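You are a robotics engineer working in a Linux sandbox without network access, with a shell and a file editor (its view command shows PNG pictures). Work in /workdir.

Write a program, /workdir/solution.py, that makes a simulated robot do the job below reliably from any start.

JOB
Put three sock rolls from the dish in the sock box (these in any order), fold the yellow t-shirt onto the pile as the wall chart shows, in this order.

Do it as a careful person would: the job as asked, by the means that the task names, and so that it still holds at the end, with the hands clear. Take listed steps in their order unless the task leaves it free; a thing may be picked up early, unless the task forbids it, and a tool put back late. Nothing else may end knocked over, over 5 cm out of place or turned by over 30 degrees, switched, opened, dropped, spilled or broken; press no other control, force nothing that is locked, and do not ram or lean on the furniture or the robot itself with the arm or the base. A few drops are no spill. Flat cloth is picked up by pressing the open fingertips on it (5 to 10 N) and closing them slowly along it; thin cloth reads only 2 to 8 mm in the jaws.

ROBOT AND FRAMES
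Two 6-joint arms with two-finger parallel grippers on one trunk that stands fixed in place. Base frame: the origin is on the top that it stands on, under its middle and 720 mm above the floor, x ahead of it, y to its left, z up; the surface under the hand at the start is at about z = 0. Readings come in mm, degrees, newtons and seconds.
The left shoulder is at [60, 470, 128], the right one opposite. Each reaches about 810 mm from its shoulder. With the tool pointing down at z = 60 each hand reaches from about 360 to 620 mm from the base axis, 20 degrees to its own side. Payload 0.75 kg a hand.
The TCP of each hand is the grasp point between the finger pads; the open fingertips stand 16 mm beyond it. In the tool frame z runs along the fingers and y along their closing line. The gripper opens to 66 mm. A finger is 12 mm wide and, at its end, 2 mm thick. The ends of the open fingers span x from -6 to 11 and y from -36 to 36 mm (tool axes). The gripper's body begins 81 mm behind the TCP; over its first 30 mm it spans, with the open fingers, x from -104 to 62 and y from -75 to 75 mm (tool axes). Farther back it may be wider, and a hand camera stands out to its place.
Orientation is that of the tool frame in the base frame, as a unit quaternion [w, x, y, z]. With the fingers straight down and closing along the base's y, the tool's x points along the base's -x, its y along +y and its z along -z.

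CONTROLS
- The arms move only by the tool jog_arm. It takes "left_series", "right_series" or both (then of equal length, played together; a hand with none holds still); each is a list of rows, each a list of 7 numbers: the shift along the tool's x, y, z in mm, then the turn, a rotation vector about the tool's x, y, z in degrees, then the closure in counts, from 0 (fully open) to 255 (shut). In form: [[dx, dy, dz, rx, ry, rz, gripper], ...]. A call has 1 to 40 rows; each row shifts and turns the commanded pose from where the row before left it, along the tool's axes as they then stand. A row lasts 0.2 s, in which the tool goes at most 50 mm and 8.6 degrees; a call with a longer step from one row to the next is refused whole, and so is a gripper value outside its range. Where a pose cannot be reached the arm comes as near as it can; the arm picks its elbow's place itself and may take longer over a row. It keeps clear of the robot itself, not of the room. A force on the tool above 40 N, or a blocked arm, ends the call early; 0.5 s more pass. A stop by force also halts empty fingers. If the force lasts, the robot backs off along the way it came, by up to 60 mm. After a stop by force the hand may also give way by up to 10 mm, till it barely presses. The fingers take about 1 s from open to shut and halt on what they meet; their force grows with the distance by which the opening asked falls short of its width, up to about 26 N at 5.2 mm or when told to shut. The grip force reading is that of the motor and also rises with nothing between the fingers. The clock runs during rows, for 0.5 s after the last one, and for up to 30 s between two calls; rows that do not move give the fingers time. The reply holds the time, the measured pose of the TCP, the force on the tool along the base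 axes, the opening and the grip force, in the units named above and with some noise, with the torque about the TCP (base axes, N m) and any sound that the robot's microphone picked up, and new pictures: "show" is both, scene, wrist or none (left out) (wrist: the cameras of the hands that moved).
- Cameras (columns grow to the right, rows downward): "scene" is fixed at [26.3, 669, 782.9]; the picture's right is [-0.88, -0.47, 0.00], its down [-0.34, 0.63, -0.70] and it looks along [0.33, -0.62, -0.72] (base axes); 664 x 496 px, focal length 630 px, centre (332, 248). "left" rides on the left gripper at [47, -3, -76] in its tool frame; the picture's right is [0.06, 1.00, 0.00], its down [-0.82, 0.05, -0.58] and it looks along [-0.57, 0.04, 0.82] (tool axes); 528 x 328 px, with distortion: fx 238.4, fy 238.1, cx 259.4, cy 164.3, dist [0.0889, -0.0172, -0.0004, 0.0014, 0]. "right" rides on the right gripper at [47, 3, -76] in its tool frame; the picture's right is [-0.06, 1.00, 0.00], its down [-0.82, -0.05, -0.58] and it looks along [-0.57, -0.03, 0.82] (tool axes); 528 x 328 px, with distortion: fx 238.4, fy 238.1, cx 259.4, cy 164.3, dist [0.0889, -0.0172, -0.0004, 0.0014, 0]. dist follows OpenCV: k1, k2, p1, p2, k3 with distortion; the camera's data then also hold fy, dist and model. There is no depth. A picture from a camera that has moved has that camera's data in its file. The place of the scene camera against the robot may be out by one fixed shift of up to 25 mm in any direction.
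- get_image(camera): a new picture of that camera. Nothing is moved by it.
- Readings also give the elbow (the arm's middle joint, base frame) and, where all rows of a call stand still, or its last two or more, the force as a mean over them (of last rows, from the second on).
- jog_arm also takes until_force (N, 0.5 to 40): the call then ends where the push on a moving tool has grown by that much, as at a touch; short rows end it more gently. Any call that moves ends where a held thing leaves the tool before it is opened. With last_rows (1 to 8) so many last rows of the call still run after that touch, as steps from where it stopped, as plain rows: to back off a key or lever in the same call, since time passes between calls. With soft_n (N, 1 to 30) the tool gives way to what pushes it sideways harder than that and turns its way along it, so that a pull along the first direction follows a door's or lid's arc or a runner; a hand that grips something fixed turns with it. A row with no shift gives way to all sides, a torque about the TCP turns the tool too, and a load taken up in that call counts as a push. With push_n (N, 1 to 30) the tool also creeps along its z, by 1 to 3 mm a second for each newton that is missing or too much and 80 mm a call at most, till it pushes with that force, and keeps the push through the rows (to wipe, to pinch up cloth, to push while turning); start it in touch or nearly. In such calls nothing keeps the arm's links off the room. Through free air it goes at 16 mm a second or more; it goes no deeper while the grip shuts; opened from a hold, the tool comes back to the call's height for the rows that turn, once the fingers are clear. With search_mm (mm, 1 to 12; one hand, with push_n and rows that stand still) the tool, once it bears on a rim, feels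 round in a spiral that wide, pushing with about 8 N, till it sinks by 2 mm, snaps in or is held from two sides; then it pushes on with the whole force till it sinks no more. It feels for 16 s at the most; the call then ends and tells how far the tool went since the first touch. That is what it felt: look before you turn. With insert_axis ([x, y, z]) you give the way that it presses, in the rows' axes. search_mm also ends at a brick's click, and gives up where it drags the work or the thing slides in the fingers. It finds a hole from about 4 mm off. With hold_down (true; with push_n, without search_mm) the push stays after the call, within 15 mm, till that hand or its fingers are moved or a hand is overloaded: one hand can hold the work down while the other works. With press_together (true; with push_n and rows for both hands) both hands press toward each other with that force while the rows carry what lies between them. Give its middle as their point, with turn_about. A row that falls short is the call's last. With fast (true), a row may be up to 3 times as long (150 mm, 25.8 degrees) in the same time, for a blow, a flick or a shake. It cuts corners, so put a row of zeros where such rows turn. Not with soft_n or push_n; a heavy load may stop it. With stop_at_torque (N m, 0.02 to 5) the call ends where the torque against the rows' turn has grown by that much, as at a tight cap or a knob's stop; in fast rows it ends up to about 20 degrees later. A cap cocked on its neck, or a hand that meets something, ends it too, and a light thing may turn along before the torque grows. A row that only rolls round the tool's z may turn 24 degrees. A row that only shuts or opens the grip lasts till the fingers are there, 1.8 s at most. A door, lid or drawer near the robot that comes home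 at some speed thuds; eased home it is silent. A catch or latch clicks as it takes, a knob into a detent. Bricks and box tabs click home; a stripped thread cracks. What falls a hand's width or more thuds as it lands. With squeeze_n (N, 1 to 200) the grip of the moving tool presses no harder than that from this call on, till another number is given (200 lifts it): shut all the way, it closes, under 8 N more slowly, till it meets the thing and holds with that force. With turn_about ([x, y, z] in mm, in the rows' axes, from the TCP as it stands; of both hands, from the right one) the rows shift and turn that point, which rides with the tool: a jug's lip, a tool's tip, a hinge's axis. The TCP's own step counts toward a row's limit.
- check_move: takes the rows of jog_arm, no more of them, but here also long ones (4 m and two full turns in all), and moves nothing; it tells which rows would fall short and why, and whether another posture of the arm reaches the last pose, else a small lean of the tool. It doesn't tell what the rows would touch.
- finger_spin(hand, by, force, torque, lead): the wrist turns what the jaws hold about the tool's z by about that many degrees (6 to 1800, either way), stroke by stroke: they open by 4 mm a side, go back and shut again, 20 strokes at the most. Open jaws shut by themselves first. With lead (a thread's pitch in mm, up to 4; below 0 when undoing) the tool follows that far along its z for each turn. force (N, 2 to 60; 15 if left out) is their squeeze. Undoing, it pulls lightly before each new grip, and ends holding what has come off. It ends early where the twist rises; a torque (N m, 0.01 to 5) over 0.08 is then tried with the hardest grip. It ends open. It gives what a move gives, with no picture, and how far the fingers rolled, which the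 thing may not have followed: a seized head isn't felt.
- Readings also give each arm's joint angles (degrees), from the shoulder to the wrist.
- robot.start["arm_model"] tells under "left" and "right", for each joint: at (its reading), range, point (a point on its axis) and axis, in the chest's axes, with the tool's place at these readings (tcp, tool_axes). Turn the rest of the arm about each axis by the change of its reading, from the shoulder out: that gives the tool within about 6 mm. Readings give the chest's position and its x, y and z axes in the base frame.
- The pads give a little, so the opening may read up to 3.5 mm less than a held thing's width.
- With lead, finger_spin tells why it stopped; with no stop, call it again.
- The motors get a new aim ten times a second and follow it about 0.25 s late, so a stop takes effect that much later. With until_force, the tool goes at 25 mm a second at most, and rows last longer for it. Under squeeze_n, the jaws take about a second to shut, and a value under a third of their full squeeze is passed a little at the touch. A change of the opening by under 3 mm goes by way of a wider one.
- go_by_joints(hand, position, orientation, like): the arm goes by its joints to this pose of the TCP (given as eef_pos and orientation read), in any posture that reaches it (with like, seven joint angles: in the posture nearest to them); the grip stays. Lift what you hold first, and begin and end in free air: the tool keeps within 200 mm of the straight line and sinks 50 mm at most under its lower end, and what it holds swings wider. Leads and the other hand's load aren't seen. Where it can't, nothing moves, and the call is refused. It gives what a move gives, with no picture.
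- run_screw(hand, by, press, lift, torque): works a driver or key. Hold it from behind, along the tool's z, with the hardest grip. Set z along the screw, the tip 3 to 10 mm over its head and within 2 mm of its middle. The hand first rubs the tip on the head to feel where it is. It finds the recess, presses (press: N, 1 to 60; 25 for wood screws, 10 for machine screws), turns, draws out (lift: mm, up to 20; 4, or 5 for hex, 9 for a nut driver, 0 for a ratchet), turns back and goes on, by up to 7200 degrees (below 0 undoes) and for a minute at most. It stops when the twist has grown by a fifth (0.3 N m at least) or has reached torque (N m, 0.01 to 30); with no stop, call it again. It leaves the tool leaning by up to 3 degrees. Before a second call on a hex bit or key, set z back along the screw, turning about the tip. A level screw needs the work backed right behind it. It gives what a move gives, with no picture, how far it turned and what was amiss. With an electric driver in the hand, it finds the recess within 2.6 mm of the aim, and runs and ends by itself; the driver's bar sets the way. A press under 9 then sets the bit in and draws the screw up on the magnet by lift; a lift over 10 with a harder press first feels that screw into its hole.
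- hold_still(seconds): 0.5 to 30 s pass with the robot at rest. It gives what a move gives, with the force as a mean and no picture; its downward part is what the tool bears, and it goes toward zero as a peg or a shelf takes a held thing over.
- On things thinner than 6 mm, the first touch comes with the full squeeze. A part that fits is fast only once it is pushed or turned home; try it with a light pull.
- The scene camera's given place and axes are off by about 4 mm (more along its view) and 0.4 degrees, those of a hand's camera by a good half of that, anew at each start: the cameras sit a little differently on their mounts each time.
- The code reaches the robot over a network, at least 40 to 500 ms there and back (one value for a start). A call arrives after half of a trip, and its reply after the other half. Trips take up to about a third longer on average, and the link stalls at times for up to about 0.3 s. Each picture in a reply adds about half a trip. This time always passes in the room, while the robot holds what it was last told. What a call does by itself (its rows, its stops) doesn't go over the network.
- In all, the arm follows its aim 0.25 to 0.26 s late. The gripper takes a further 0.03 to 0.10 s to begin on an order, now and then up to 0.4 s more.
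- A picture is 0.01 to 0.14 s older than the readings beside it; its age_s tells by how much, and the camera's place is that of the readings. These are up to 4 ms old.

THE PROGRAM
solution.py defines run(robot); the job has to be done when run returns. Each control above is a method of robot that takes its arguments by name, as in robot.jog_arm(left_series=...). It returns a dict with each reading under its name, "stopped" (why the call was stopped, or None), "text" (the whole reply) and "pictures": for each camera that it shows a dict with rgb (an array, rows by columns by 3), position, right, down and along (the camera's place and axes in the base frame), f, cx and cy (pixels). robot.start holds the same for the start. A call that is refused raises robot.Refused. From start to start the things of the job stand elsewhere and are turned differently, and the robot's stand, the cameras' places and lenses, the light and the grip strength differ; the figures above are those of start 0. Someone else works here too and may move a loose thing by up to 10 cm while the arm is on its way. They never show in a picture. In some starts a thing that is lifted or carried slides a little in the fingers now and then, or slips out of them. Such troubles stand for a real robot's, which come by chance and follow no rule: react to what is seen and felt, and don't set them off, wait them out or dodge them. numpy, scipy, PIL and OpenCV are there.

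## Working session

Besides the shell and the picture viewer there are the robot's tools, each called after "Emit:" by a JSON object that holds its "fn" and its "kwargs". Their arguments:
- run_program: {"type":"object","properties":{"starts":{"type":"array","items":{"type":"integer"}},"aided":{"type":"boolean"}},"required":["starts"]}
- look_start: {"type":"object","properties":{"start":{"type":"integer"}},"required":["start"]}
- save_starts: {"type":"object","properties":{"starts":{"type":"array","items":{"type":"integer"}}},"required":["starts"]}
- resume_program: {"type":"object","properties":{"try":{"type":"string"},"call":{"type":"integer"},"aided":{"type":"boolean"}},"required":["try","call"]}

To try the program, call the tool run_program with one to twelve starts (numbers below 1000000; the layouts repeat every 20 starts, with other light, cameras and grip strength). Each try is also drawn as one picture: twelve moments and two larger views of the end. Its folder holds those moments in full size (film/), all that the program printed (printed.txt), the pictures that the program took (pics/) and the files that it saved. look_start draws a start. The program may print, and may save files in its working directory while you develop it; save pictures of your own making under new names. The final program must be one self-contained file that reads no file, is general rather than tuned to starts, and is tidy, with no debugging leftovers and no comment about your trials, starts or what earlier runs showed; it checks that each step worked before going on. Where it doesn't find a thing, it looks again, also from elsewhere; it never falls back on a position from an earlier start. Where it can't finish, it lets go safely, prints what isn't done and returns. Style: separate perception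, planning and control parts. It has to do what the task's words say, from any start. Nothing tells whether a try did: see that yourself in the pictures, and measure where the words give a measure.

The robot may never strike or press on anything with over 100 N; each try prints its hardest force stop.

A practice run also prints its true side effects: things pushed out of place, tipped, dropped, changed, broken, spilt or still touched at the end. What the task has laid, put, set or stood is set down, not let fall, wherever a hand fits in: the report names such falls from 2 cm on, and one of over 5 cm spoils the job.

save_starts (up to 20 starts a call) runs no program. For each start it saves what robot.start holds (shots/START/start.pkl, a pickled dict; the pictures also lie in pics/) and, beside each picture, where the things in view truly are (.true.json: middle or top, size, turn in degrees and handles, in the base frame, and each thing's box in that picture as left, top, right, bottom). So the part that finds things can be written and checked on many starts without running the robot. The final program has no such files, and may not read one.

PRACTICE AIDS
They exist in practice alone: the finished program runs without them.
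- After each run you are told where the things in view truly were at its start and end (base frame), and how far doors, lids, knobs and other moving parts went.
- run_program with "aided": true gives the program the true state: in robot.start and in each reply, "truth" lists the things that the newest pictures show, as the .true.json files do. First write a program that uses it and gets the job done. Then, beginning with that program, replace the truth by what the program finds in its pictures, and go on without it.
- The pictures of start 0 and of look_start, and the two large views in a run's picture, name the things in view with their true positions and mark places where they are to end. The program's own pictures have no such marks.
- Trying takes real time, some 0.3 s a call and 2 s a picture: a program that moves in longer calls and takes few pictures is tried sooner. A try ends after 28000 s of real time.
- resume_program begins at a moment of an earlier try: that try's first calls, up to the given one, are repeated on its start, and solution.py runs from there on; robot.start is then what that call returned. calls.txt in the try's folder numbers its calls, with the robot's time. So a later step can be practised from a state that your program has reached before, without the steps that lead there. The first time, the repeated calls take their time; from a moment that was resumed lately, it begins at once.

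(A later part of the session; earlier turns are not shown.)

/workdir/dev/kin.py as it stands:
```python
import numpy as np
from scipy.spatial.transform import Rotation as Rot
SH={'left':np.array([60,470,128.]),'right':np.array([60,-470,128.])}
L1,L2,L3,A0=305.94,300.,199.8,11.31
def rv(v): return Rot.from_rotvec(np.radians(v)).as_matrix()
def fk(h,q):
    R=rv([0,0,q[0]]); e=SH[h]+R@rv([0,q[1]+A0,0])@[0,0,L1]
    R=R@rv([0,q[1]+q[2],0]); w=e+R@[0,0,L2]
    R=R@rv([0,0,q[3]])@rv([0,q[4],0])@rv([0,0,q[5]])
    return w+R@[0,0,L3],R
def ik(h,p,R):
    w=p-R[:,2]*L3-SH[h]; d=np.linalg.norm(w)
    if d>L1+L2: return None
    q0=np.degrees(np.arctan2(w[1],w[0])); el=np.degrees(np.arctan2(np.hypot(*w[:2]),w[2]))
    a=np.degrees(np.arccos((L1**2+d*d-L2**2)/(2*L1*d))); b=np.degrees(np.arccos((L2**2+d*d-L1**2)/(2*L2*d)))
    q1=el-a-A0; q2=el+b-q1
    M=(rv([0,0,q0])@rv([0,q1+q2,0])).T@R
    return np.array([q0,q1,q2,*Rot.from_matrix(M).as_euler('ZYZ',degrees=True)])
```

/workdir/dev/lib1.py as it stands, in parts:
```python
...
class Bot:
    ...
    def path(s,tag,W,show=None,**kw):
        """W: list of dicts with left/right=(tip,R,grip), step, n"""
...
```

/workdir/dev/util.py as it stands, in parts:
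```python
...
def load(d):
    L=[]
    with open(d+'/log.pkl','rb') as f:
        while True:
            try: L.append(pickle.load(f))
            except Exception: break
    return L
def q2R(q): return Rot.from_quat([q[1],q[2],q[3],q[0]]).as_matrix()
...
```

```bash
cd /workdir; cat dev/fold1.py dev/fold2.py dev/util.py dev/show.py dev/mont.py; cat tmp/c7.py
```

```text
def frame(b):
    K=b.K; o=(K[0]+K[1])/2*[1,1,0]; v=unit((K[4]-o)*[1,1,0]); u=np.cross([0,0,1],v); return o,u,v
def arc(a,c,n=8,z1=14,k=.85):
    r=np.linalg.norm(c-a)/2
    return [a+(c-a)*(1-np.cos(t))/2+[0,0,k*r*np.sin(t)+8+(z1-8)*t/np.pi] for t in np.linspace(0,np.pi,n+1)[1:]]
def side(b,o,u,v,sg,f=88):
    own,oth=('left','right') if sg>0 else ('right','left'); y=ang(v)
    A={own:(178,315),oth:(146,22)}
    P={h:o+u*sg*a+v*l for h,(a,l) in A.items()}; Q={h:o+u*sg*(2*f-a)+v*l for h,(a,l) in A.items()}
    b.pinch({h:(P[h],y) for h in A},show='both')
    C={h:arc(P[h],Q[h]) for h in A}
    b.path('fold',[dict({h:(C[h][i],lean(h,C[h][i],y),None) for h in A},n=2) for i in range(4)],'both')
    b.path('fold',[dict({h:(C[h][i],lean(h,C[h][i],y),None) for h in A},n=2) for i in range(4,8)],'both')
    b.path('open',[dict({h:(None,None,G(30)) for h in A},n=3),{'n':1},{h:(P3(Q[h]-u*sg*20,110),lean(h,P3(Q[h]-u*sg*20,110),y),None) for h in A}],'scene'); log(b.S)
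def hemup(b,o,u,v,L=195,a=65):
    y={'left':ang(v)-90,'right':ang(v)+90}; S={'left':1,'right':-1}
    P={h:o+u*S[h]*a+v*12 for h in S}; Q={h:o+u*S[h]*a+v*(2*L-12) for h in S}
    b.go('turn',**{h:(P3(P[h]+u*S[h]*90+v*60,150),ori(y[h],30),None) for h in S})
    b.pinch({h:(P[h],ori(y[h],30)) for h in S},show='both')
    C={h:arc(P[h],Q[h],10,25,.75) for h in S}
    b.path('hem',[dict({h:(C[h][i],auto(h,C[h][i],y[h],None,30),None) for h in S},n=2) for i in range(5)],'both')
    b.path('hem',[dict({h:(C[h][i],auto(h,C[h][i],y[h],None,30),None) for h in S},n=2) for i in range(5,10)],'both')
    b.path('open',[dict({h:(None,None,G(30)) for h in S},n=3),{'n':1},{h:(P3(Q[h]+u*S[h]*50+v*15,110),None,None) for h in S}],'scene'); log(b.S)
SG={'left':1,'right':-1}
def frame(b):
    K=b.K; o=(K[0]+K[1])/2*[1,1,0]; v=unit((K[4]-o)*[1,1,0]); u=np.cross([0,0,1],v); return o,u,v
def kp(b,h,i):
    K=b.K; return (K[i] if (K[i][1]-K[i+1][1])*SG[h]>0 else K[i+1])*[1,1,0]
def brief(b): log('    K',b.K.astype(int).tolist(),'top',b.S['top_z'],'c',b.S['centre'],b.S['lies_open'])
def yawfor(h,p,n):
    y=ang(n)+90
    return y if abs(wrap(y-azim(h,p)))<=90 else y+180
def epinch(b,T,out=10,show='wrist',t0=0,z=0,hi=90,f=12,yaw=None):
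    """T: hand -> (edge point, outward normal, depth)"""
    w={h:min(66,T[h][2]+out) for h in T}; I={h:P3(e-n*d,z) for h,(e,n,d) in T.items()}; C={h:I[h]+T[h][1]*w[h]/2 for h in T}
    Y={h:yawfor(h,C[h],T[h][1]) if yaw is None else yaw for h in T}
    O=lambda h,p:(auto(h,p,Y[h],None,t0) if abs(wrap(Y[h]-azim(h,p)))<55 else lean(h,p,Y[h]))
    b.path('press',[{h:(C[h]+[0,0,hi],O(h,C[h]+[0,0,hi]),G(w[h])) for h in T},{h:(C[h]+[0,0,25],O(h,C[h]),None) for h in T},dict({h:(C[h]-[0,0,7],None,None) for h in T},step=12),{'n':2}],show)
    dz={h:np.array([0,0,np.clip(b.F(h)[2]-f,-10,6)/1.2]) for h in T}
    b.path('close',[{h:(b.p[h]+dz[h],None,None) for h in T},dict({h:(b.p[h]+dz[h]+I[h]-C[h],None,255) for h in T},n=6),{'n':2}],show)
    return I
def arc(a,c,n=8,z1=14,k=.85):
    r=np.linalg.norm(c-a)/2
    return [a+(c-a)*(1-np.cos(t))/2+[0,0,k*r*np.sin(t)+12+(z1-12)*t/np.pi] for t in np.linspace(0,np.pi,n+1)[1:]]
def fold1(b,h,P,Q,y,z1=14):
    C=arc(P,Q,8,z1); d=unit(Q-P)
    b.path('fold',[{h:(c,lean(h,c,y),None)} for c in C]+[{'n':1}],'both')
    E=[C[-1]+d*10,C[-1]+d*45,C[-1]+d*45+[0,0,60],P+[0,0,130]]
    b.path('open',[dict({h:(e,lean(h,e,y),G(20))},n=3) for e in E],'scene'); brief(b)
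def hemup(b,L=195,a=68,dep=22):
    o,u,v=b.fr; K=b.K; o=o+v*((K[0]+K[1])/2-o)@v*0+v*(((K[0]+K[1])/2-o)@v)
    y={h:ang(v)-90*SG[h] for h in SG}
    E={h:o+u*SG[h]*a for h in SG}
    b.go('turn',**{h:(P3(E[h]+u*SG[h]*90+v*60,150),ori(y[h],30),None) for h in SG})
    P=epinch(b,{h:(E[h],-v,dep) for h in SG},t0=25); Q={h:E[h]+v*(2*L-dep) for h in SG}
    C={h:arc(P[h],Q[h],10,28,.72) for h in SG}
    def R(h,i): return rv(u*35*min(1,(i+1)/7))@ori(y[h],25+20*min(1,(i+1)/7))
    log([reach(h,C[h][9],R(h,9),600) for h in SG])
    b.path('hem',[dict({h:(C[h][i],auto(h,C[h][i],y[h],None,25),None) for h in SG},n=2) for i in range(10)],'both')
    b.path('open',[dict({h:(C[h][-1]+e+u*SG[h]*e[2],auto(h,C[h][-1]+e,y[h],None,25),G(22)) for h in SG},n=3) for e in (v*11,v*55,v*55+[0,0,70])],'scene'); brief(b)
import pickle,numpy as np,cv2
from scipy.spatial.transform import Rotation as Rot
def load(d):
    L=[]
    with open(d+'/log.pkl','rb') as f:
        while True:
            try: L.append(pickle.load(f))
            except Exception: break
    return L
def q2R(q): return Rot.from_quat([q[1],q[2],q[3],q[0]]).as_matrix()
def camR(p): return np.array([p['right'],p['down'],p['along']]).T
def K(p): return np.array([[p['f'],0,p['cx']],[0,p.get('fy',p['f']),p['cy']],[0,0,1.]])
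def D(p): return np.array(p.get('dist',np.zeros(5)),float)
def rays(p,uv):
    n=cv2.undistortPoints(np.asarray(uv,float).reshape(-1,1,2),K(p),D(p)).reshape(-1,2)
    d=np.c_[n,np.ones(len(n))]; return d/np.linalg.norm(d,axis=1)[:,None]
def project(p,P):
    c=(np.asarray(P,float)-p['position'])@camR(p); z=np.maximum(c[...,2],1e-3); x=c[...,0]/z; y=c[...,1]/z
    k1,k2,p1,p2,k3=D(p); r2=np.minimum(x*x+y*y,3); g=1+k1*r2+k2*r2*r2
    xd=x*g+2*p1*x*y+p2*(r2+2*x*x); yd=y*g+p1*(r2+2*y*y)+2*p2*x*y
    uv=np.stack([xd*p['f']+p['cx'],yd*p.get('fy',p['f'])+p['cy']],-1); uv[(c[...,2]<1)|(r2>=3)]=-1e4
    return uv
def top(p,x0=-50,x1=750,y0=-650,y1=650,res=2,z=0):
    X,Y=np.meshgrid(np.arange(x1,x0,-res),np.arange(y1,y0,-res),indexing='ij')
    uv=project(p,np.stack([X,Y,X*0+z],-1)).astype(np.float32)
    return cv2.remap(p['rgb'][...,::-1],uv[...,0],uv[...,1],cv2.INTER_CUBIC)
"""show.py run cols scale cam:tagregex ... ; cam 'top' = rectified scene; 'crop' = scene crop"""
import sys,re; sys.path.insert(0,'/workdir/dev')
from util import *; from mont import mont
import glob
ims=[];lab=[]
for d in [g for pat in sys.argv[1].split(',') for g in sorted(glob.glob('/workdir/runs/'+pat))]:
  for r in load(d):
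    for a in sys.argv[4:]:
        c,t=a.split(':')
        if not re.search(t,f"{r['n']} {r['tag']}"): continue
        P=r.get('pictures') or {}
        if c.startswith('top'):
            k={'top':'scene','topl':'left','topr':'right'}[c]
            if k in P: ims.append(top(P[k],50,650,-350,280,1.5))
            else: continue
        elif c in('crop','cropp'):
            if 'scene' not in P: continue
            p=P['scene']; C=[330,-50,60] if c=='crop' else [350,-400,100]; u,v=project(p,C); s=p['f']/np.linalg.norm(p['position']-C)*(620 if c=='crop' else 520)/528
            ims.append(cv2.warpAffine(p['rgb'][...,::-1],np.array([[s,0,u-264*s],[0,s,v-190*s]]),(528,380),flags=cv2.INTER_CUBIC|cv2.WARP_INVERSE_MAP))
        elif c in P: ims.append(P[c]['rgb'][...,::-1].copy())
        else: continue
        lab.append(f"{d.split('/')[-1].replace('start','s')} {r['n']} {r['tag']} {c}")
mont(ims,'/workdir/tmp/m.png',int(sys.argv[2]),float(sys.argv[3]),lab)
import sys,cv2,numpy as np,os
def mont(ims,out,cols=3,scale=1,labels=None):
    ims=[cv2.resize(i,None,fx=scale,fy=scale,interpolation=cv2.INTER_CUBIC if scale>1 else cv2.INTER_AREA) for i in ims]
    H=max(i.shape[0] for i in ims); W=max(i.shape[1] for i in ims)
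    rows=(len(ims)+cols-1)//cols; M=np.zeros((rows*H,cols*W,3),np.uint8)
    for k,i in enumerate(ims):
        y,x=k//cols*H,k%cols*W; M[y:y+i.shape[0],x:x+i.shape[1]]=i
        if labels: cv2.putText(M,labels[k],(x+4,y+14),0,.5,(0,0,0),3); cv2.putText(M,labels[k],(x+4,y+14),0,.5,(255,255,255),1)
    cv2.imwrite(out,M)
if __name__=='__main__':
    cols,scale=int(sys.argv[1]),float(sys.argv[2]); fs=sys.argv[3:]
    mont([cv2.imread(f) for f in fs],'/workdir/tmp/m.png',cols,scale,[f.replace('runs/','').replace('pics/','').replace('.png','').replace('start','s') for f in fs])
import sys; sys.path.insert(0,'dev')
from util import *; from kin import *
from scipy.optimize import least_squares
np.set_printoptions(precision=1,suppress=True,linewidth=200)
def blobs(p):
    im=cv2.GaussianBlur(p['rgb'].astype(np.float32),(0,0),.8)+6; l=np.log(im); a=l[...,0]-l[...,1]; b=l[...,1]-l[...,2]
    m=(a>.55)&(b>0)&(b<.35); dark=(im.max(2)<62)&(a<.4); dark=cv2.morphologyEx(dark.astype(np.uint8),cv2.MORPH_OPEN,np.ones((7,7))); dark[[0,-1]]=1; dark[:,[0,-1]]=1
    dark=cv2.dilate(dark,np.ones((9,9)))>0
    n,lab,st,ce=cv2.connectedComponentsWithStats(m.astype(np.uint8))
    return [ce[j] for j in range(1,n) if st[j,4]>60 and not dark[lab==j].any()]
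for s in [1,2,3,6,8,13]:
    L=load(f'runs/003_start{s}'); h='left'
    socks=np.array([t['centre'] for t in L[0]['truth'] if t['name']=='sock roll']); O=[]
    for i,r in enumerate(L):
        p=r['pictures'][h]; B=blobs(p)
        if not B: continue
        P,R=np.array(r[h+'_eef_pos']),q2R(r[h+'_orientation']); q=ik(h,P,R)
        d=rays(p,B)@camR(p).T; G=p['position']+d*((22-p['position'][2])/d[:,2])[:,None]
        k=[np.argmin(np.linalg.norm(socks-g,axis=1)) for g in G]
        O.append((i,q,R.T@(p['position']-P),d@R,socks[k]))
    def res(x,prior=True):
        E=[]
        for i,q,c,d,S in O:
            P,R=fk(h,q+x); v=(S-P)@R-c; E.append((v/np.linalg.norm(v,axis=1)[:,None]-d)@R.T*np.linalg.norm(v,axis=1)[:,None])
        return np.r_[np.concatenate(E).ravel(),x/np.array([.7,.7,.7,2,2,2])] if prior else E
    x=least_squares(res,np.zeros(6)).x
    q=ik(h,np.array([300,100,16.]),np.diag([-1.,1,-1]))
    print(s,'dq',x,'tip err',fk(h,q+x)[0]-fk(h,q)[0],*[f'{o[0]}:{e.mean(0)[:2]}' for o,e in zip(O,res(x,False))])
```

```bash
cd /workdir; ls runs/005_start2 runs/005_start2/film; python3 dev/mont.py 2 1 start0/pics/000_scene.png shots/2/pics/*scene*.png shots/7/pics/*scene*.png shots/11/pics/*scene*.png
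```

```text
runs/005_start2:
calls.txt
film
film.png
log.pkl
log.txt
pics
printed.txt
solution.py

runs/005_start2/film:
00_0s.png
01_22s.png
02_34s.png
03_63s.png
04_76s.png
05_93s.png
06_116s.png
07_122s.png
08_132s.png
09_148s.png
10_155s.png
11_163s.png
```

View /workdir/tmp/m.png

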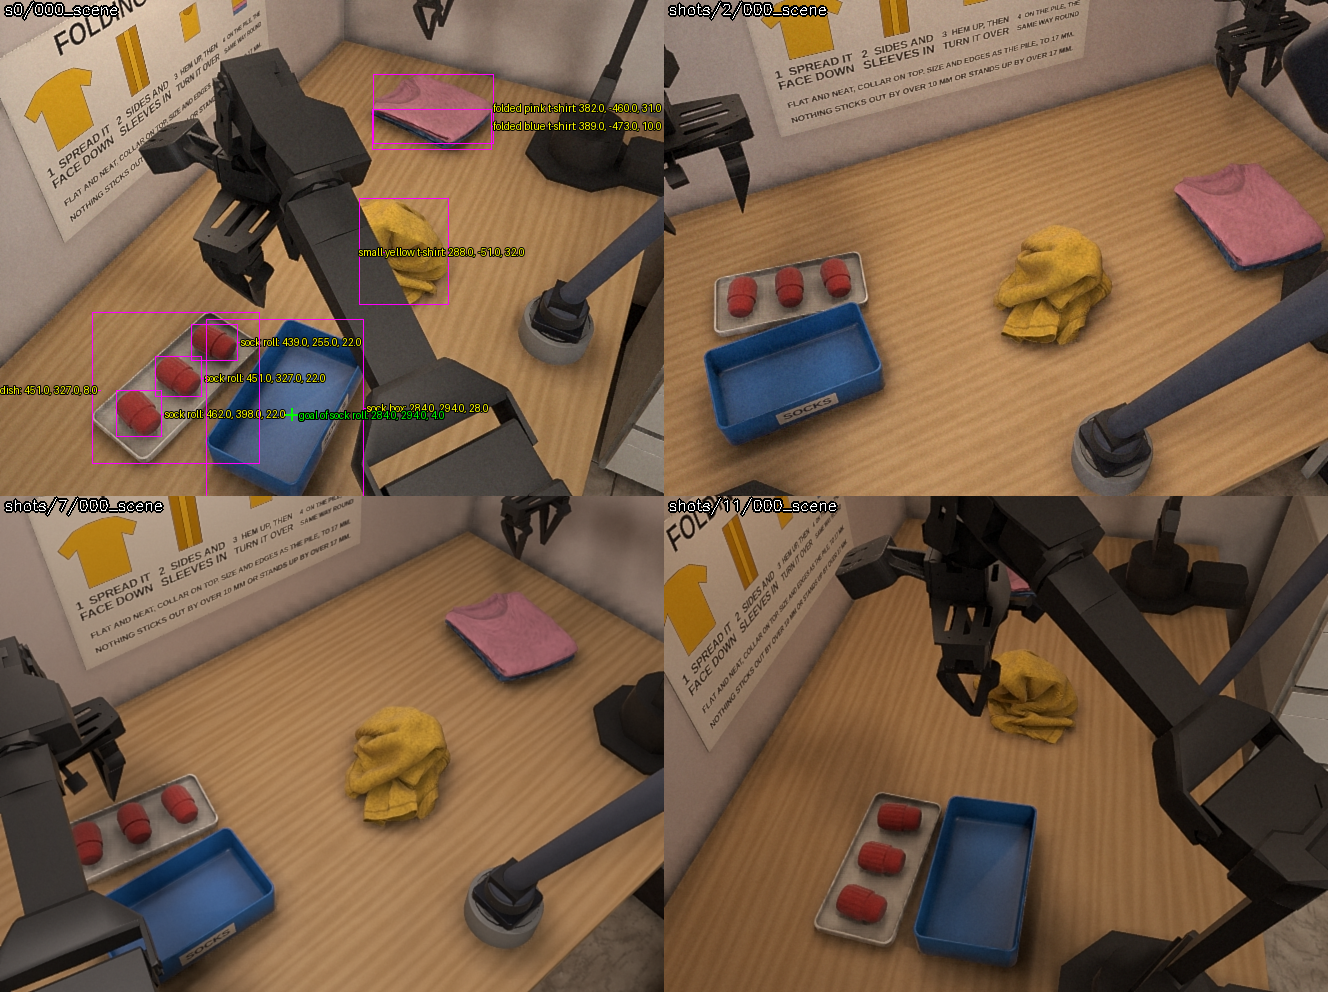

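View /workdir/tmp/chart.png

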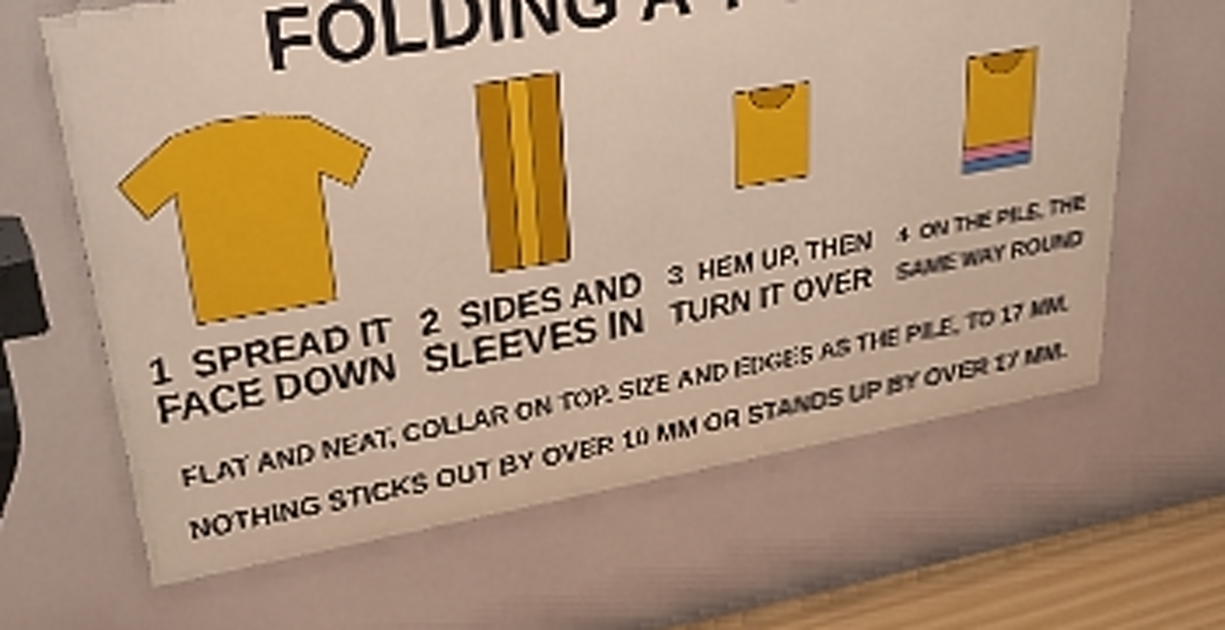

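```bash
cd /workdir; cat runs/005_start2/log.txt | cut -c1-220 | head -70; python3 dev/show.py '005_start2' 4 0.75 'crop:.'
```

```text
0 start t 68.4 real 0  | l [350. 139. 450.] e[0. 0. 0.] F[ -5.   5. -10.] w63.8 | r [ 348. -260.  451.] e[0. 0. 0.] F[ -5.  -4. -11.] w64.3
1 img scene  t None real 1 
2 pre t 72.6 real 3  | l [422. 199. 204.] e[ 2. -1.  4.] F[ 0. -1.  3.] w63.8 | r [ 171. -199.  199.] e[ 1.  1. -1.] F[2. 3. 3.] w64.3
3 press t 76.3 real 11  | l [433. 127.  -1.] e[ 4. -1.  6.] F[ 2. -1.  8.] w36.0 | r [143. 102.   3.] e[ 7.  3. 10.] F[ 1.  8. 18.] w36.0
4 close t 89.7 real 79  | l [432. 122.   0.] e[ 3. -6. 11.] F[ 3. -3. 14.] w3.4 | r [142. 101.   2.] e[7. 3. 5.] F[ 1.  2. 11.] w4.3
5 fold t 92.7 real 99  | l [428.  40.  86.] e[-0.  2. -2.] F[-9. 10. -3.] w3.4 | r [139.  38.  38.] e[  4.  -2. -22.] F[ 2. 12. -0.] w3.8
6 fold t 95.7 real 127  | l [428. -50.  13.] e[ 1.  2. -1.] F[-3.  4.  1.] w3.4 | r [137. -17.   5.] e[ 3.  1. -9.] F[2. 8. 5.] w3.8
7 open t 109.1 real 211  | l [427. -68.  79.] e[ -0.   4. -31.] F[-1.  1. -3.] w30.2 | r [135. -39.  90.] e[  1.  -1. -20.] F[ 0. -1. -4.] w30.0
{'name': 'small yellow t-shirt', 'centre': [322.0, -76.0, 7.0], 'corners': [[107.0, 43.0, 5.0], [105.0, -183.0, 2.0], [467.0, -216.0, 7.0], [538.0, 6.0, 2.0]], 'top_z': 39.0, 'own_corners': [[105.0, -183.0, 2.0], [105.0,
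8 pre t 112.0 real 216  | l [255. 245. 196.] e[ 5. -5. -4.] F[ 4. -3.  2.] w66.0 | r [ 349. -279.  190.] e[ -1.   1. -10.] F[-1. -1. -4.] w65.8
9 press t 116.4 real 224  | l [ 136. -194.    3.] e[ 3.  0. 10.] F[ 1. -4. 10.] w36.0 | r [ 431. -226.    3.] e[ 6.  2. 10.] F[ 1.  1. 11.] w35.8
10 close t 119.7 real 241 stopped in row 7 (right hand): the held thing left the tool; the commanded pose is now the measured one | l [ 136. -194.   -4.] e[ 3. -0.  5.] F[ 0. -2.  3.] w4.1 | r [ 431. -223.    4.] e[ 6.  
11 close t 122.1 real 256  | l [ 134. -194.   -3.] e[ 1. -0.  6.] F[-2. 13. -0.] w0.0 | r [ 431. -223.    3.] e[ 6.  5. 11.] F[ 4.  3. 13.] w1.9
12 fold t 125.1 real 277  | l [ 132. -137.   49.] e[ -1.  -1. -12.] F[  1. -15.  -1.] w0.0 | r [ 426. -140.   89.] e[ 0. -1.  2.] F[-7. -6. -2.] w1.9
13 fold t 128.2 real 296  | l [132. -76.   4.] e[ -2.   2. -10.] F[  2. -12.  -0.] w0.0 | r [427. -49.  19.] e[ 0. -1.  5.] F[-2. -3.  1.] w1.9
14 open t 132.1 real 318  | l [133. -56.  97.] e[ -1.   1. -13.] F[-1.  1. -3.] w30.0 | r [426. -31.  89.] e[ -1.  -3. -21.] F[-3. -2. -4.] w29.5
{'name': 'small yellow t-shirt', 'centre': [323.0, -64.0, 10.0], 'corners': [[539.0, -7.0, 2.0], [105.0, 30.0, 6.0], [124.0, -199.0, 2.0], [529.0, -109.0, 2.0]], 'top_z': 46.0, 'own_corners': [[124.0, -199.0, 2.0], [103.
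15 view t 135.6 real 322  | l [333. 263. 324.] e[ 3.  3. -6.] F[-2.  0. -6.] w66.0 | r [ 329. -339.  323.] e[-1.  1. -7.] F[ 0. -0. -5.] w66.0
{'name': 'small yellow t-shirt', 'centre': [323.0, -64.0, 10.0], 'corners': [[539.0, -7.0, 2.0], [105.0, 30.0, 6.0], [124.0, -199.0, 2.0], [529.0, -109.0, 2.0]], 'top_z': 46.0, 'own_corners': [[124.0, -199.0, 2.0], [103.
16 turn t 138.4 real 324  | l [188. 107. 159.] e[ 3. -0.  9.] F[ 1. -1.  3.] w66.0 | r [ 186. -205.  151.] e[ 3. -2.  1.] F[3. 4. 1.] w66.0
17 press t 141.3 real 333  | l [126.  13.   5.] e[ 2. -4. 12.] F[ 1. -2.  3.] w36.2 | r [ 129. -106.    5.] e[ 5.  7. 12.] F[ 0. -2. 12.] w36.2
18 close t 148.3 real 374  | l [126.  11.   1.] e[ 1. -6. 15.] F[ 1. -1.  8.] w4.1 | r [ 130. -106.    5.] e[ 6.  7. 12.] F[ 1. -4. 13.] w3.6
19 hem t 151.7 real 397  | l [304.  17. 161.] e[-4.  1.  7.] F[-5.  3. -2.] w4.1 | r [ 301. -115.  155.] e[-6. -1.  1.] F[-4. -2. -2.] w3.6
20 hem t 155.1 real 420  | l [485.  12.  31.] e[-6. -3.  6.] F[-8.  5.  0.] w4.1 | r [ 486. -114.   29.] e[-4.  2.  4.] F[-8. -4.  0.] w3.6
21 open t 159.1 real 442  | l [502.  64.  90.] e[ -4.  -1. -20.] F[-2.  1. -4.] w30.0 | r [ 499. -165.   93.] e[ -5.   1. -17.] F[-2. -0. -4.] w30.5
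{'name': 'small yellow t-shirt', 'centre': [417.0, -63.0, 17.0], 'corners': [[341.0, 26.0, 21.0], [328.0, -129.0, 27.0], [502.0, -204.0, 14.0], [510.0, 21.0, 33.0]], 'top_z': 55.0, 'own_corners': [[502.0, -204.0, 14.0], 
22 view t 162.0 real 448  | l [335. 263. 323.] e[ 5.  3. -7.] F[ 1.  1. -5.] w66.0 | r [ 329. -341.  324.] e[-1. -1. -6.] F[-0. -0. -4.] w65.8
{'name': 'small yellow t-shirt', 'centre': [417.0, -63.0, 17.0], 'corners': [[341.0, 26.0, 21.0], [328.0, -129.0, 27.0], [502.0, -204.0, 14.0], [510.0, 21.0, 32.0]], 'top_z': 55.0, 'own_corners': [[502.0, -204.0, 14.0], 
```

View /workdir/tmp/m.png

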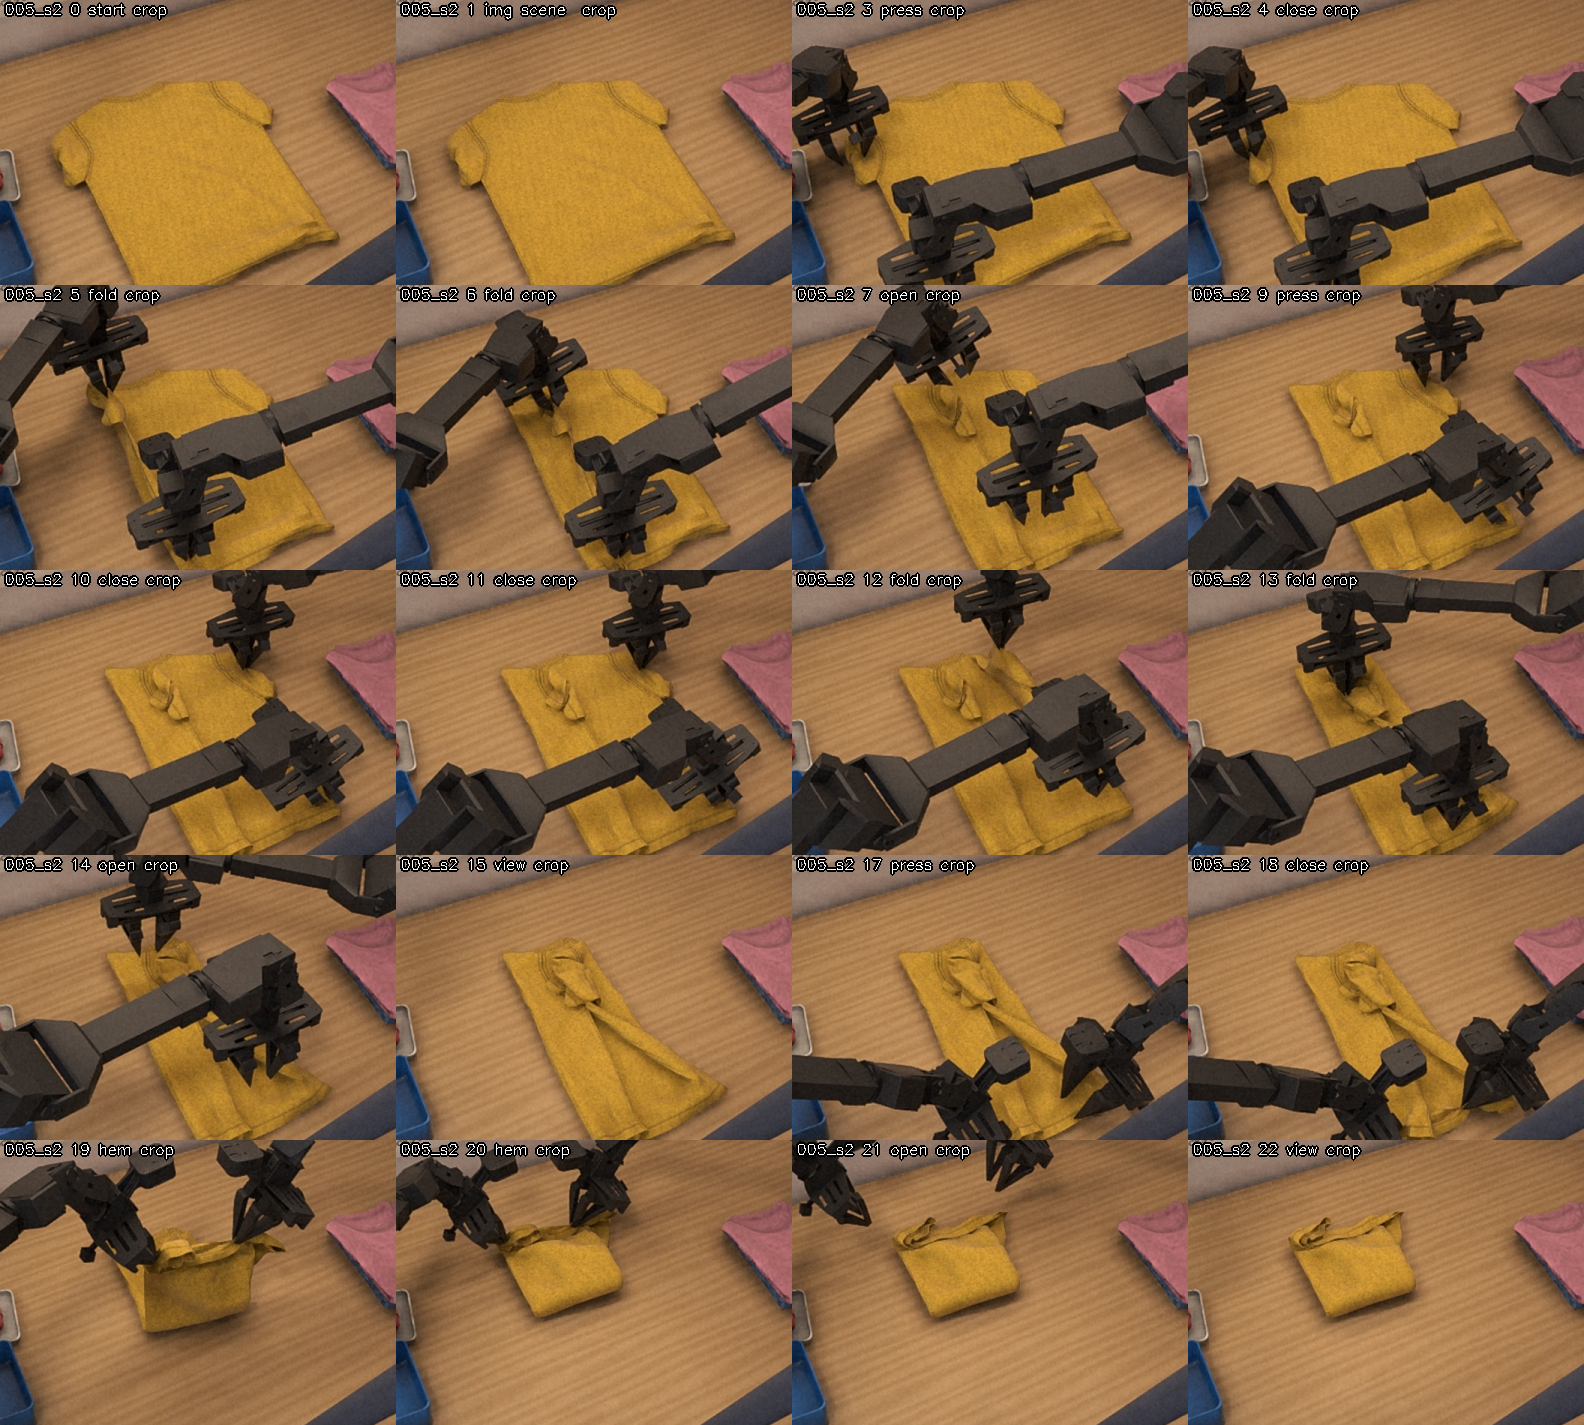

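```bash
cd /workdir; cut -c1-200 runs/004_start2/log.txt | head -40; tail -32 runs/004_start2/solution.py; python3 dev/show.py '004_start2,004_start7' 5 0.6 'crop:.'
```

```text
0 start t 0.0 real 0  | l [274. 366. 353.] e[0. 0. 0.] F[ 1. -0. -0.] w66.0 | r [ 393. -470.  188.] e[0. 0. 0.] F[ 0. -0.  0.] w66.0
1 above t 3.6 real 7  | l [240.  23.  32.] e[ 5. -1.  2.] F[ 1. -2.  3.] w40.3 | r [ 337. -141.   32.] e[3. 0. 2.] F[2. 0. 3.] w40.6
2 press t 6.4 real 21  | l [242.  18.  -0.] e[ 7. -7. 16.] F[ 0.  0. 15.] w40.3 | r [ 343. -133.    5.] e[ 9.  8. 21.] F[-1. -1. 21.] w40.6
3 close t 10.8 real 51  | l [240.  16.   1.] e[ 5. -9. 17.] F[-2. -0. 16.] w2.9 | r [ 343. -132.    6.] e[ 9. 10. 22.] F[-3. -0. 20.] w4.3
4 lift t 15.1 real 81  | l [303. 132. 466.] e[  3.  -8. -14.] F[-0. -2. -4.] w2.9 | r [ 302. -234.  467.] e[  2.   6. -13.] F[-1.  2. -4.] w4.1
5 stretch 400 t 16.9 real 91  | l [301. 141. 473.] e[ 1. -9. -7.] F[ 3. -7.  4.] w2.9 | r [ 301. -242.  474.] e[ 1.  8. -6.] F[3. 4. 3.] w4.1
   d 400 lag 16.3 f 11.7 hem 298 sl 419
6 lay t 21.5 real 115  | l [616. 133.  26.] e[-4. -2. -4.] F[-8.  4. -1.] w2.9 | r [ 614. -235.   29.] e[-6. -1. -1.] F[-8. -2.  0.] w4.1
7 open t 24.8 real 130  | l [602. 162.  99.] e[  2.  -3. -21.] F[ 8. -5. -0.] w50.2 | r [ 601. -263.  101.] e[  1.   2. -19.] F[ 6.  2. -2.] w49.7
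8 view t 28.1 real 138  | l [349. 141. 449.] e[-1.  1. -1.] F[ -4.   6. -10.] w66.0 | r [ 347. -261.  450.] e[-3. -1.  0.] F[ -5.  -5. -11.] w64.6
{'name': 'small yellow t-shirt', 'centre': [554.0, -87.0, 10.0], 'corners': [[624.0, 141.0, 20.0], [380.0, 70.0, 2.0], [388.0, -248.0, 8.0], [632.0, -275.0, 8.0]], 'top_z': 44.0, 'own_corners': [[388.
9 above t 31.4 real 141  | l [399.  56.  33.] e[3. 1. 3.] F[ 1. -2.  2.] w40.1 | r [ 406. -234.   35.] e[ 2. -1.  5.] F[2. 1. 2.] w40.1
10 press t 34.4 real 148  | l [403.  52.  -1.] e[ 7. -4. 19.] F[ 1. -1. 19.] w39.6 | r [ 412. -229.    2.] e[ 8.  3. 22.] F[-1. -1. 27.] w40.3
11 close t 49.3 real 222  | l [405.  52.  -1.] e[ 9. -3. 19.] F[ 3. -2. 17.] w3.8 | r [ 414. -228.    2.] e[10.  5. 22.] F[ 1.  1. 24.] w3.6
12 lift t 53.5 real 243  | l [416.  94. 499.] e[-4. -1. -1.] F[-5.  4. -9.] w3.6 | r [ 412. -191.  494.] e[-8.  3. -6.] F[-4. -4. -8.] w3.4
13 stretch 288.1044152294166 t 55.5 real 251  | l [418.  93. 499.] e[-2. -1. -1.] F[-4.  3. -6.] w3.6 | r [ 415. -191.  496.] e[-5.  3. -4.] F[-4. -2. -7.] w3.4
   d 288.1044152294166 lag 4.0 f -4.9 hem 313 sl 300
14 stretch 308.1044152294166 t 57.4 real 259  | l [423.  95. 485.] e[  3.  -9. -15.] F[ 6. -8.  9.] w3.6 | r [ 420. -197.  493.] e[ 0.  7. -7.] F[3. 4. 5.] w3.4
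   d 308.1044152294166 lag 15.3 f 12.3 hem 322 sl 302
15 lay t 62.8 real 287  | l [133.  88.  11.] e[ 3. -3.  1.] F[-1. -1.  4.] w3.6 | r [ 134. -192.   12.] e[ 4. -0.  2.] F[0. 2. 3.] w3.1
16 open t 65.3 real 300  | l [132. 135. 108.] e[  2.   3. -12.] F[-0.  0. -4.] w50.2 | r [ 130. -234.  113.] e[-0. -3. -7.] F[ 2.  1. -4.] w49.7
17 view t 68.4 real 303  | l [350. 139. 450.] e[-0. -1. -0.] F[ -4.   6. -10.] w63.8 | r [ 348. -260.  451.] e[-2.  0.  1.] F[ -6.  -4. -12.] w64.3
{'name': 'small yellow t-shirt', 'centre': [329.0, -52.0, 6.0], 'corners': [[478.0, 118.0, 10.0], [115.0, 106.0, 2.0], [109.0, -201.0, 4.0], [478.0, -222.0, 7.0]], 'top_z': 30.0, 'own_corners': [[109.
    return o
def stretch(b,x,cy,z,d,dmax):
    while d<dmax:
        d+=20; b.go(f'stretch {d}',wait=3,show='scene',**pair(x,cy,d,z,60))
        f=b.F('right')[1]-b.F('left')[1]; lag=d-np.linalg.norm(b.pos('left')-b.pos('right')); K=b.K
        log('   d',d,'lag %.1f'%lag,'f %.1f'%f,'hem %.0f sl %.0f'%(np.linalg.norm(K[0]-K[1]),np.linalg.norm(K[2]-K[3])))
        if f>22 or lag>14: break
    return d-lag
def run(robot):
    b=Bot(robot); K=b.K; c=np.array(b.S['centre'])
    i,j=(2,3) if K[2][1]>K[3][1] else (3,2)
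    ins={1:5,2:5,3:15,7:15}[START]
    T={h:(K[k]+unit((c-K[k])*[1,1,0])*ins,azim(h,K[k])) for h,k in (('left',i),('right',j))}
    R={h:ori(T[h][1],20) for h in T}
    b.path('above',[{h:(P3(T[h][0],150),R[h],G(40)) for h in T},{h:(P3(T[h][0],30),R[h],None) for h in T}],'both')
    b.path('press',[dict({h:(P3(T[h][0],-16),None,None) for h in T},step=12),{'n':3}])
    b.path('close',[dict({h:(None,None,255) for h in T},n=7),{'n':2}],'both')
    cy=-50
    b.path('lift',[{h:(P3(T[h][0],80),None,None) for h in T},pair(300,cy,260,300,40),pair(300,cy,380,480,60)],'scene')
    d=stretch(b,300,cy,480,380,640)-15
    b.path('lay',[pair(220,cy,d,450,60),pair(220,cy,d,380,55),pair(300,cy,d,300,45),pair(450,cy,d,150,40),pair(560,cy,d,70,35),pair(620,cy,d,30,35)],'scene')
    b.path('open',[{h:(None,None,G(50)) for h in SH},pair(600,cy,d+60,120,35)],'scene')
    b.view(); K=b.K
    i,j=(0,1) if K[0][1]>K[1][1] else (1,0); c=np.array(b.S['centre'])
    T={h:(K[k]+unit((c-K[k])*[1,1,0])*22,y) for h,k,y in (('left',i,-80),('right',j,80))}
    b.pinch(T,show='both')
    d=np.linalg.norm(T['left'][0]-T['right'][0])
    b.path('lift',[{h:(P3(T[h][0],80),None,None) for h in T},pair(330,cy,d,300,40,80),pair(420,cy,d,500,60,80)],'scene')
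    d=stretch(b,420,cy,500,d-20,440)-10
    b.path('lay',[pair(580,cy,d,490,60,80),pair(580,cy,d,420,60,80),pair(480,cy,d,320,45,80),pair(300,cy,d,140,30,80),pair(200,cy,d,50,30,80),pair(130,cy,d,10,30,80)],'scene')
    b.path('open',[{h:(None,None,G(50)) for h in SH},pair(130,cy,d+80,120,30,80)],'scene')
    b.view()
```

View /workdir/tmp/m.png

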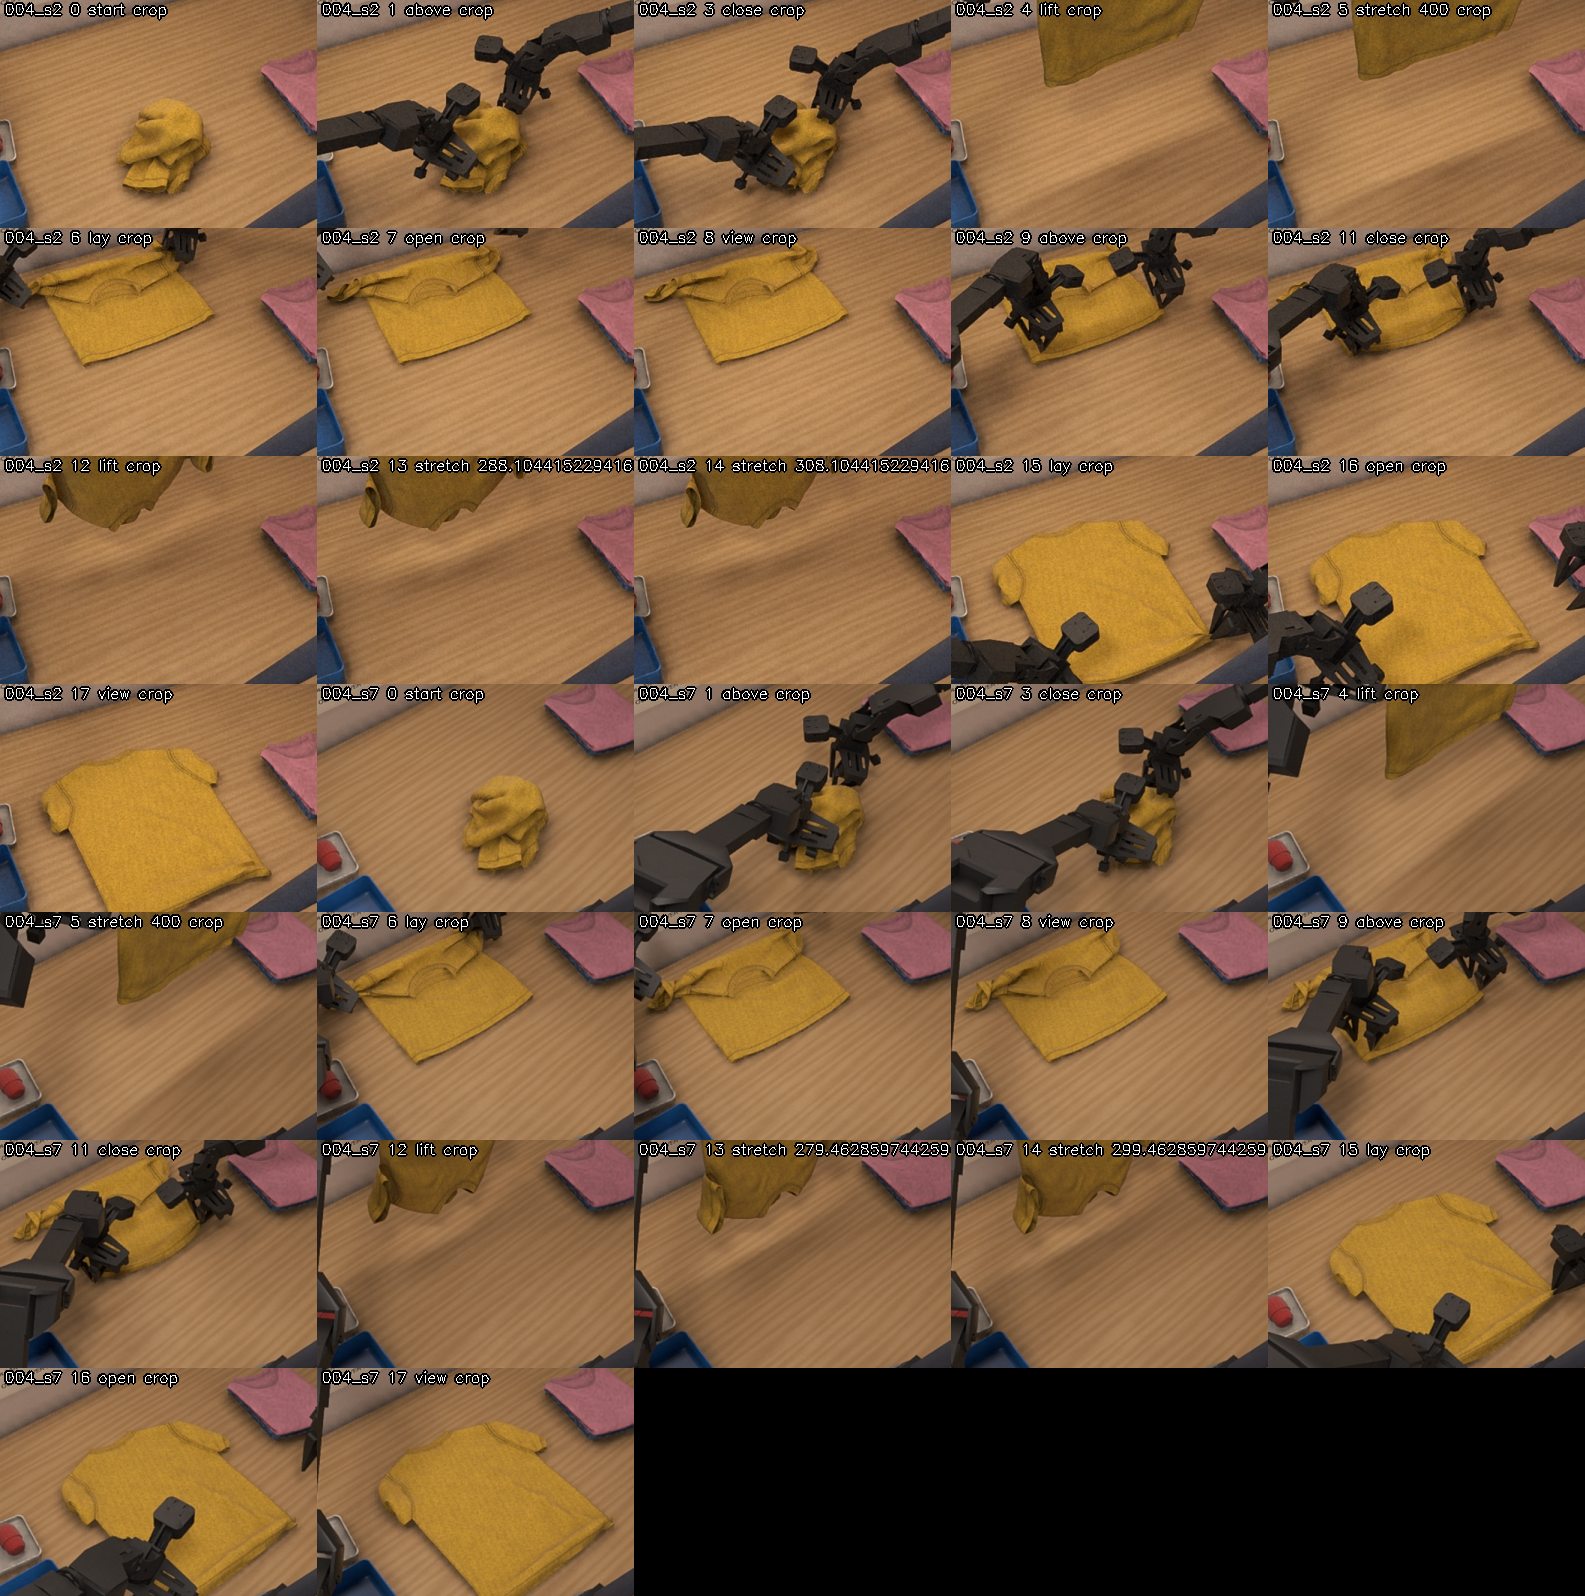

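```bash
cd /workdir; python3 - <<'E'
import pickle,sys,numpy as np
sys.path.insert(0,'dev')
from kin import *
from util import q2R
np.set_printoptions(precision=1,suppress=True,linewidth=200)
for s in range(20):
    d=pickle.load(open(f'shots/{s}/start.pkl','rb'))
    o=[]
    for h in SH:
        q=ik(h,np.array(d[h+'_eef_pos']),q2R(d[h+'_orientation'])); o+= [np.array(d[h+'_eef_pos']), np.abs(np.abs(q)-np.abs(np.array(d[h+'_joint angles'])[[0,1,3,4,5,6]])).max().round(2)]
    print(s,*o,d['chest position'])
p=d['pictures']['left']; print({k:v for k,v in p.items() if k!='rgb'})
print(d['arm_model']['right'])
E
cat shots/5/pics/*scene*.true.json | python3 -c "import json,sys; [print(t) for t in json.load(sys.stdin)]" | cut -c1-330
```

```text
0 [264.2 325.1 339.3] 0.09 [ 396.  -470.   204.7] 0.1 [0.1, -0.1, 127.9]
1 [346.4 484.9 336.2] 0.21 [ 395.8 -470.1  204.1] 0.17 [0.1, 0.1, 128.0]
2 [276.8 365.6 368.7] 0.12 [ 395.7 -469.7  204.1] 0.08 [-0.2, -0.0, 128.1]
3 [323.3 326.5 288. ] 0.16 [ 395.8 -470.1  204.4] 0.09 [-0.3, 0.0, 128.0]
4 [316.2 323.4 338.4] 0.14 [ 395.9 -470.1  204.1] 0.14 [0.0, -0.2, 128.0]
5 [268.5 386.8 339. ] 0.13 [ 395.9 -469.5  204.9] 0.17 [-0.1, -0.1, 127.9]
6 [272.8 318.3 315.2] 0.11 [ 395.7 -470.1  204.7] 0.18 [-0.0, -0.1, 127.9]
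7 [312.9 398.6 271.5] 0.12 [ 396.1 -469.5  204.6] 0.18 [-0.1, -0.0, 127.9]
8 [302.9 352.  336.8] 0.1 [ 396.2 -470.   204.6] 0.11 [-0.3, -0.1, 128.1]
9 [287.4 350.8 357.3] 0.08 [ 395.8 -469.6  204.5] 0.12 [-0.1, 0.1, 127.9]
10 [298.1 402.1 310.2] 0.15 [ 395.9 -470.3  204.1] 0.16 [-0.1, -0.0, 127.9]
11 [285.8 306.3 359.4] 0.17 [ 396.1 -469.7  205.1] 0.12 [-0.1, -0.1, 128.0]
12 [310.1 388.4 302.4] 0.09 [ 395.9 -469.9  204.4] 0.16 [-0.1, 0.0, 127.9]
13 [321.1 391.5 344.3] 0.16 [ 395.7 -469.4  205. ] 0.11 [-0.1, 0.0, 128.0]
14 [264.1 404.3 304.4] 0.09 [ 395.8 -469.5  204.3] 0.1 [0.1, -0.2, 128.0]
15 [303.7 368.9 337.8] 0.1 [ 395.8 -469.8  204.8] 0.2 [0.2, 0.2, 127.9]
16 [325.8 458.7 296.5] 0.18 [ 395.7 -469.7  205. ] 0.11 [0.1, -0.1, 128.1]
17 [313.7 379.5 342.9] 0.18 [ 396.4 -470.   204.4] 0.07 [0.1, -0.2, 128.1]
18 [268.4 364.8 314.8] 0.11 [ 395.9 -469.5  204.3] 0.16 [0.1, 0.0, 127.9]
19 [333.2 472.3 265.1] 0.12 [ 396.  -469.4  204.9] 0.15 [-0.2, 0.1, 128.1]
{'position': array([288.2, 469.2, 340.8]), 'right': array([-0.1,  1. ,  0. ]), 'down': array([0.8, 0. , 0.6]), 'along': array([ 0.6,  0. , -0.8]), 'f': 238.4, 'cx': 259.4, 'cy': 164.3, 'fy': 238.1, 'dist': array([ 0.1, -0. , -0. ,  0. ,  0. ]), 'model': 'radial', 'age_s': 0.032}
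{'at': [0.09, -3.9, 0.0, 99.04, -0.02, 85.41, 0.05], 'range': [[-175.0, 175.0], [-104.0, 70.0], [0.0, 0.0], [2.0, 178.0], [-175.0, 175.0], [-105.0, 126.0], [-175.0, 175.0]], 'point': [[60.0, -470.0, -48.0], [60.0, -470.0, 0.0], [60.0, -470.0, 0.0], [99.0, -469.9, 303.4], [298.2, -469.6, 285.5], [397.8, -469.5, 276.5], [396.8, -469.5, 171.8]], 'axis': [[0.0, 0.0, 1.0], [-0.0016, 1.0, 0.0], [0.0, 0.0, 0.0], [-0.0016, 1.0, 0.0], [0.996, 0.0016, -0.0896], [-0.0017, 1.0, -0.0004], [-0.0096, -0.0004, -1.0]], 'slides': [False, False, False, False, False, False, False], 'tcp': [396.0, -469.5, 76.8], 'tool_axes': [[-1.0, 0.0, 0.0088], [0.0, 1.0, -0.0004], [-0.0088, -0.0004, -1.0]]}
time_s
things
```

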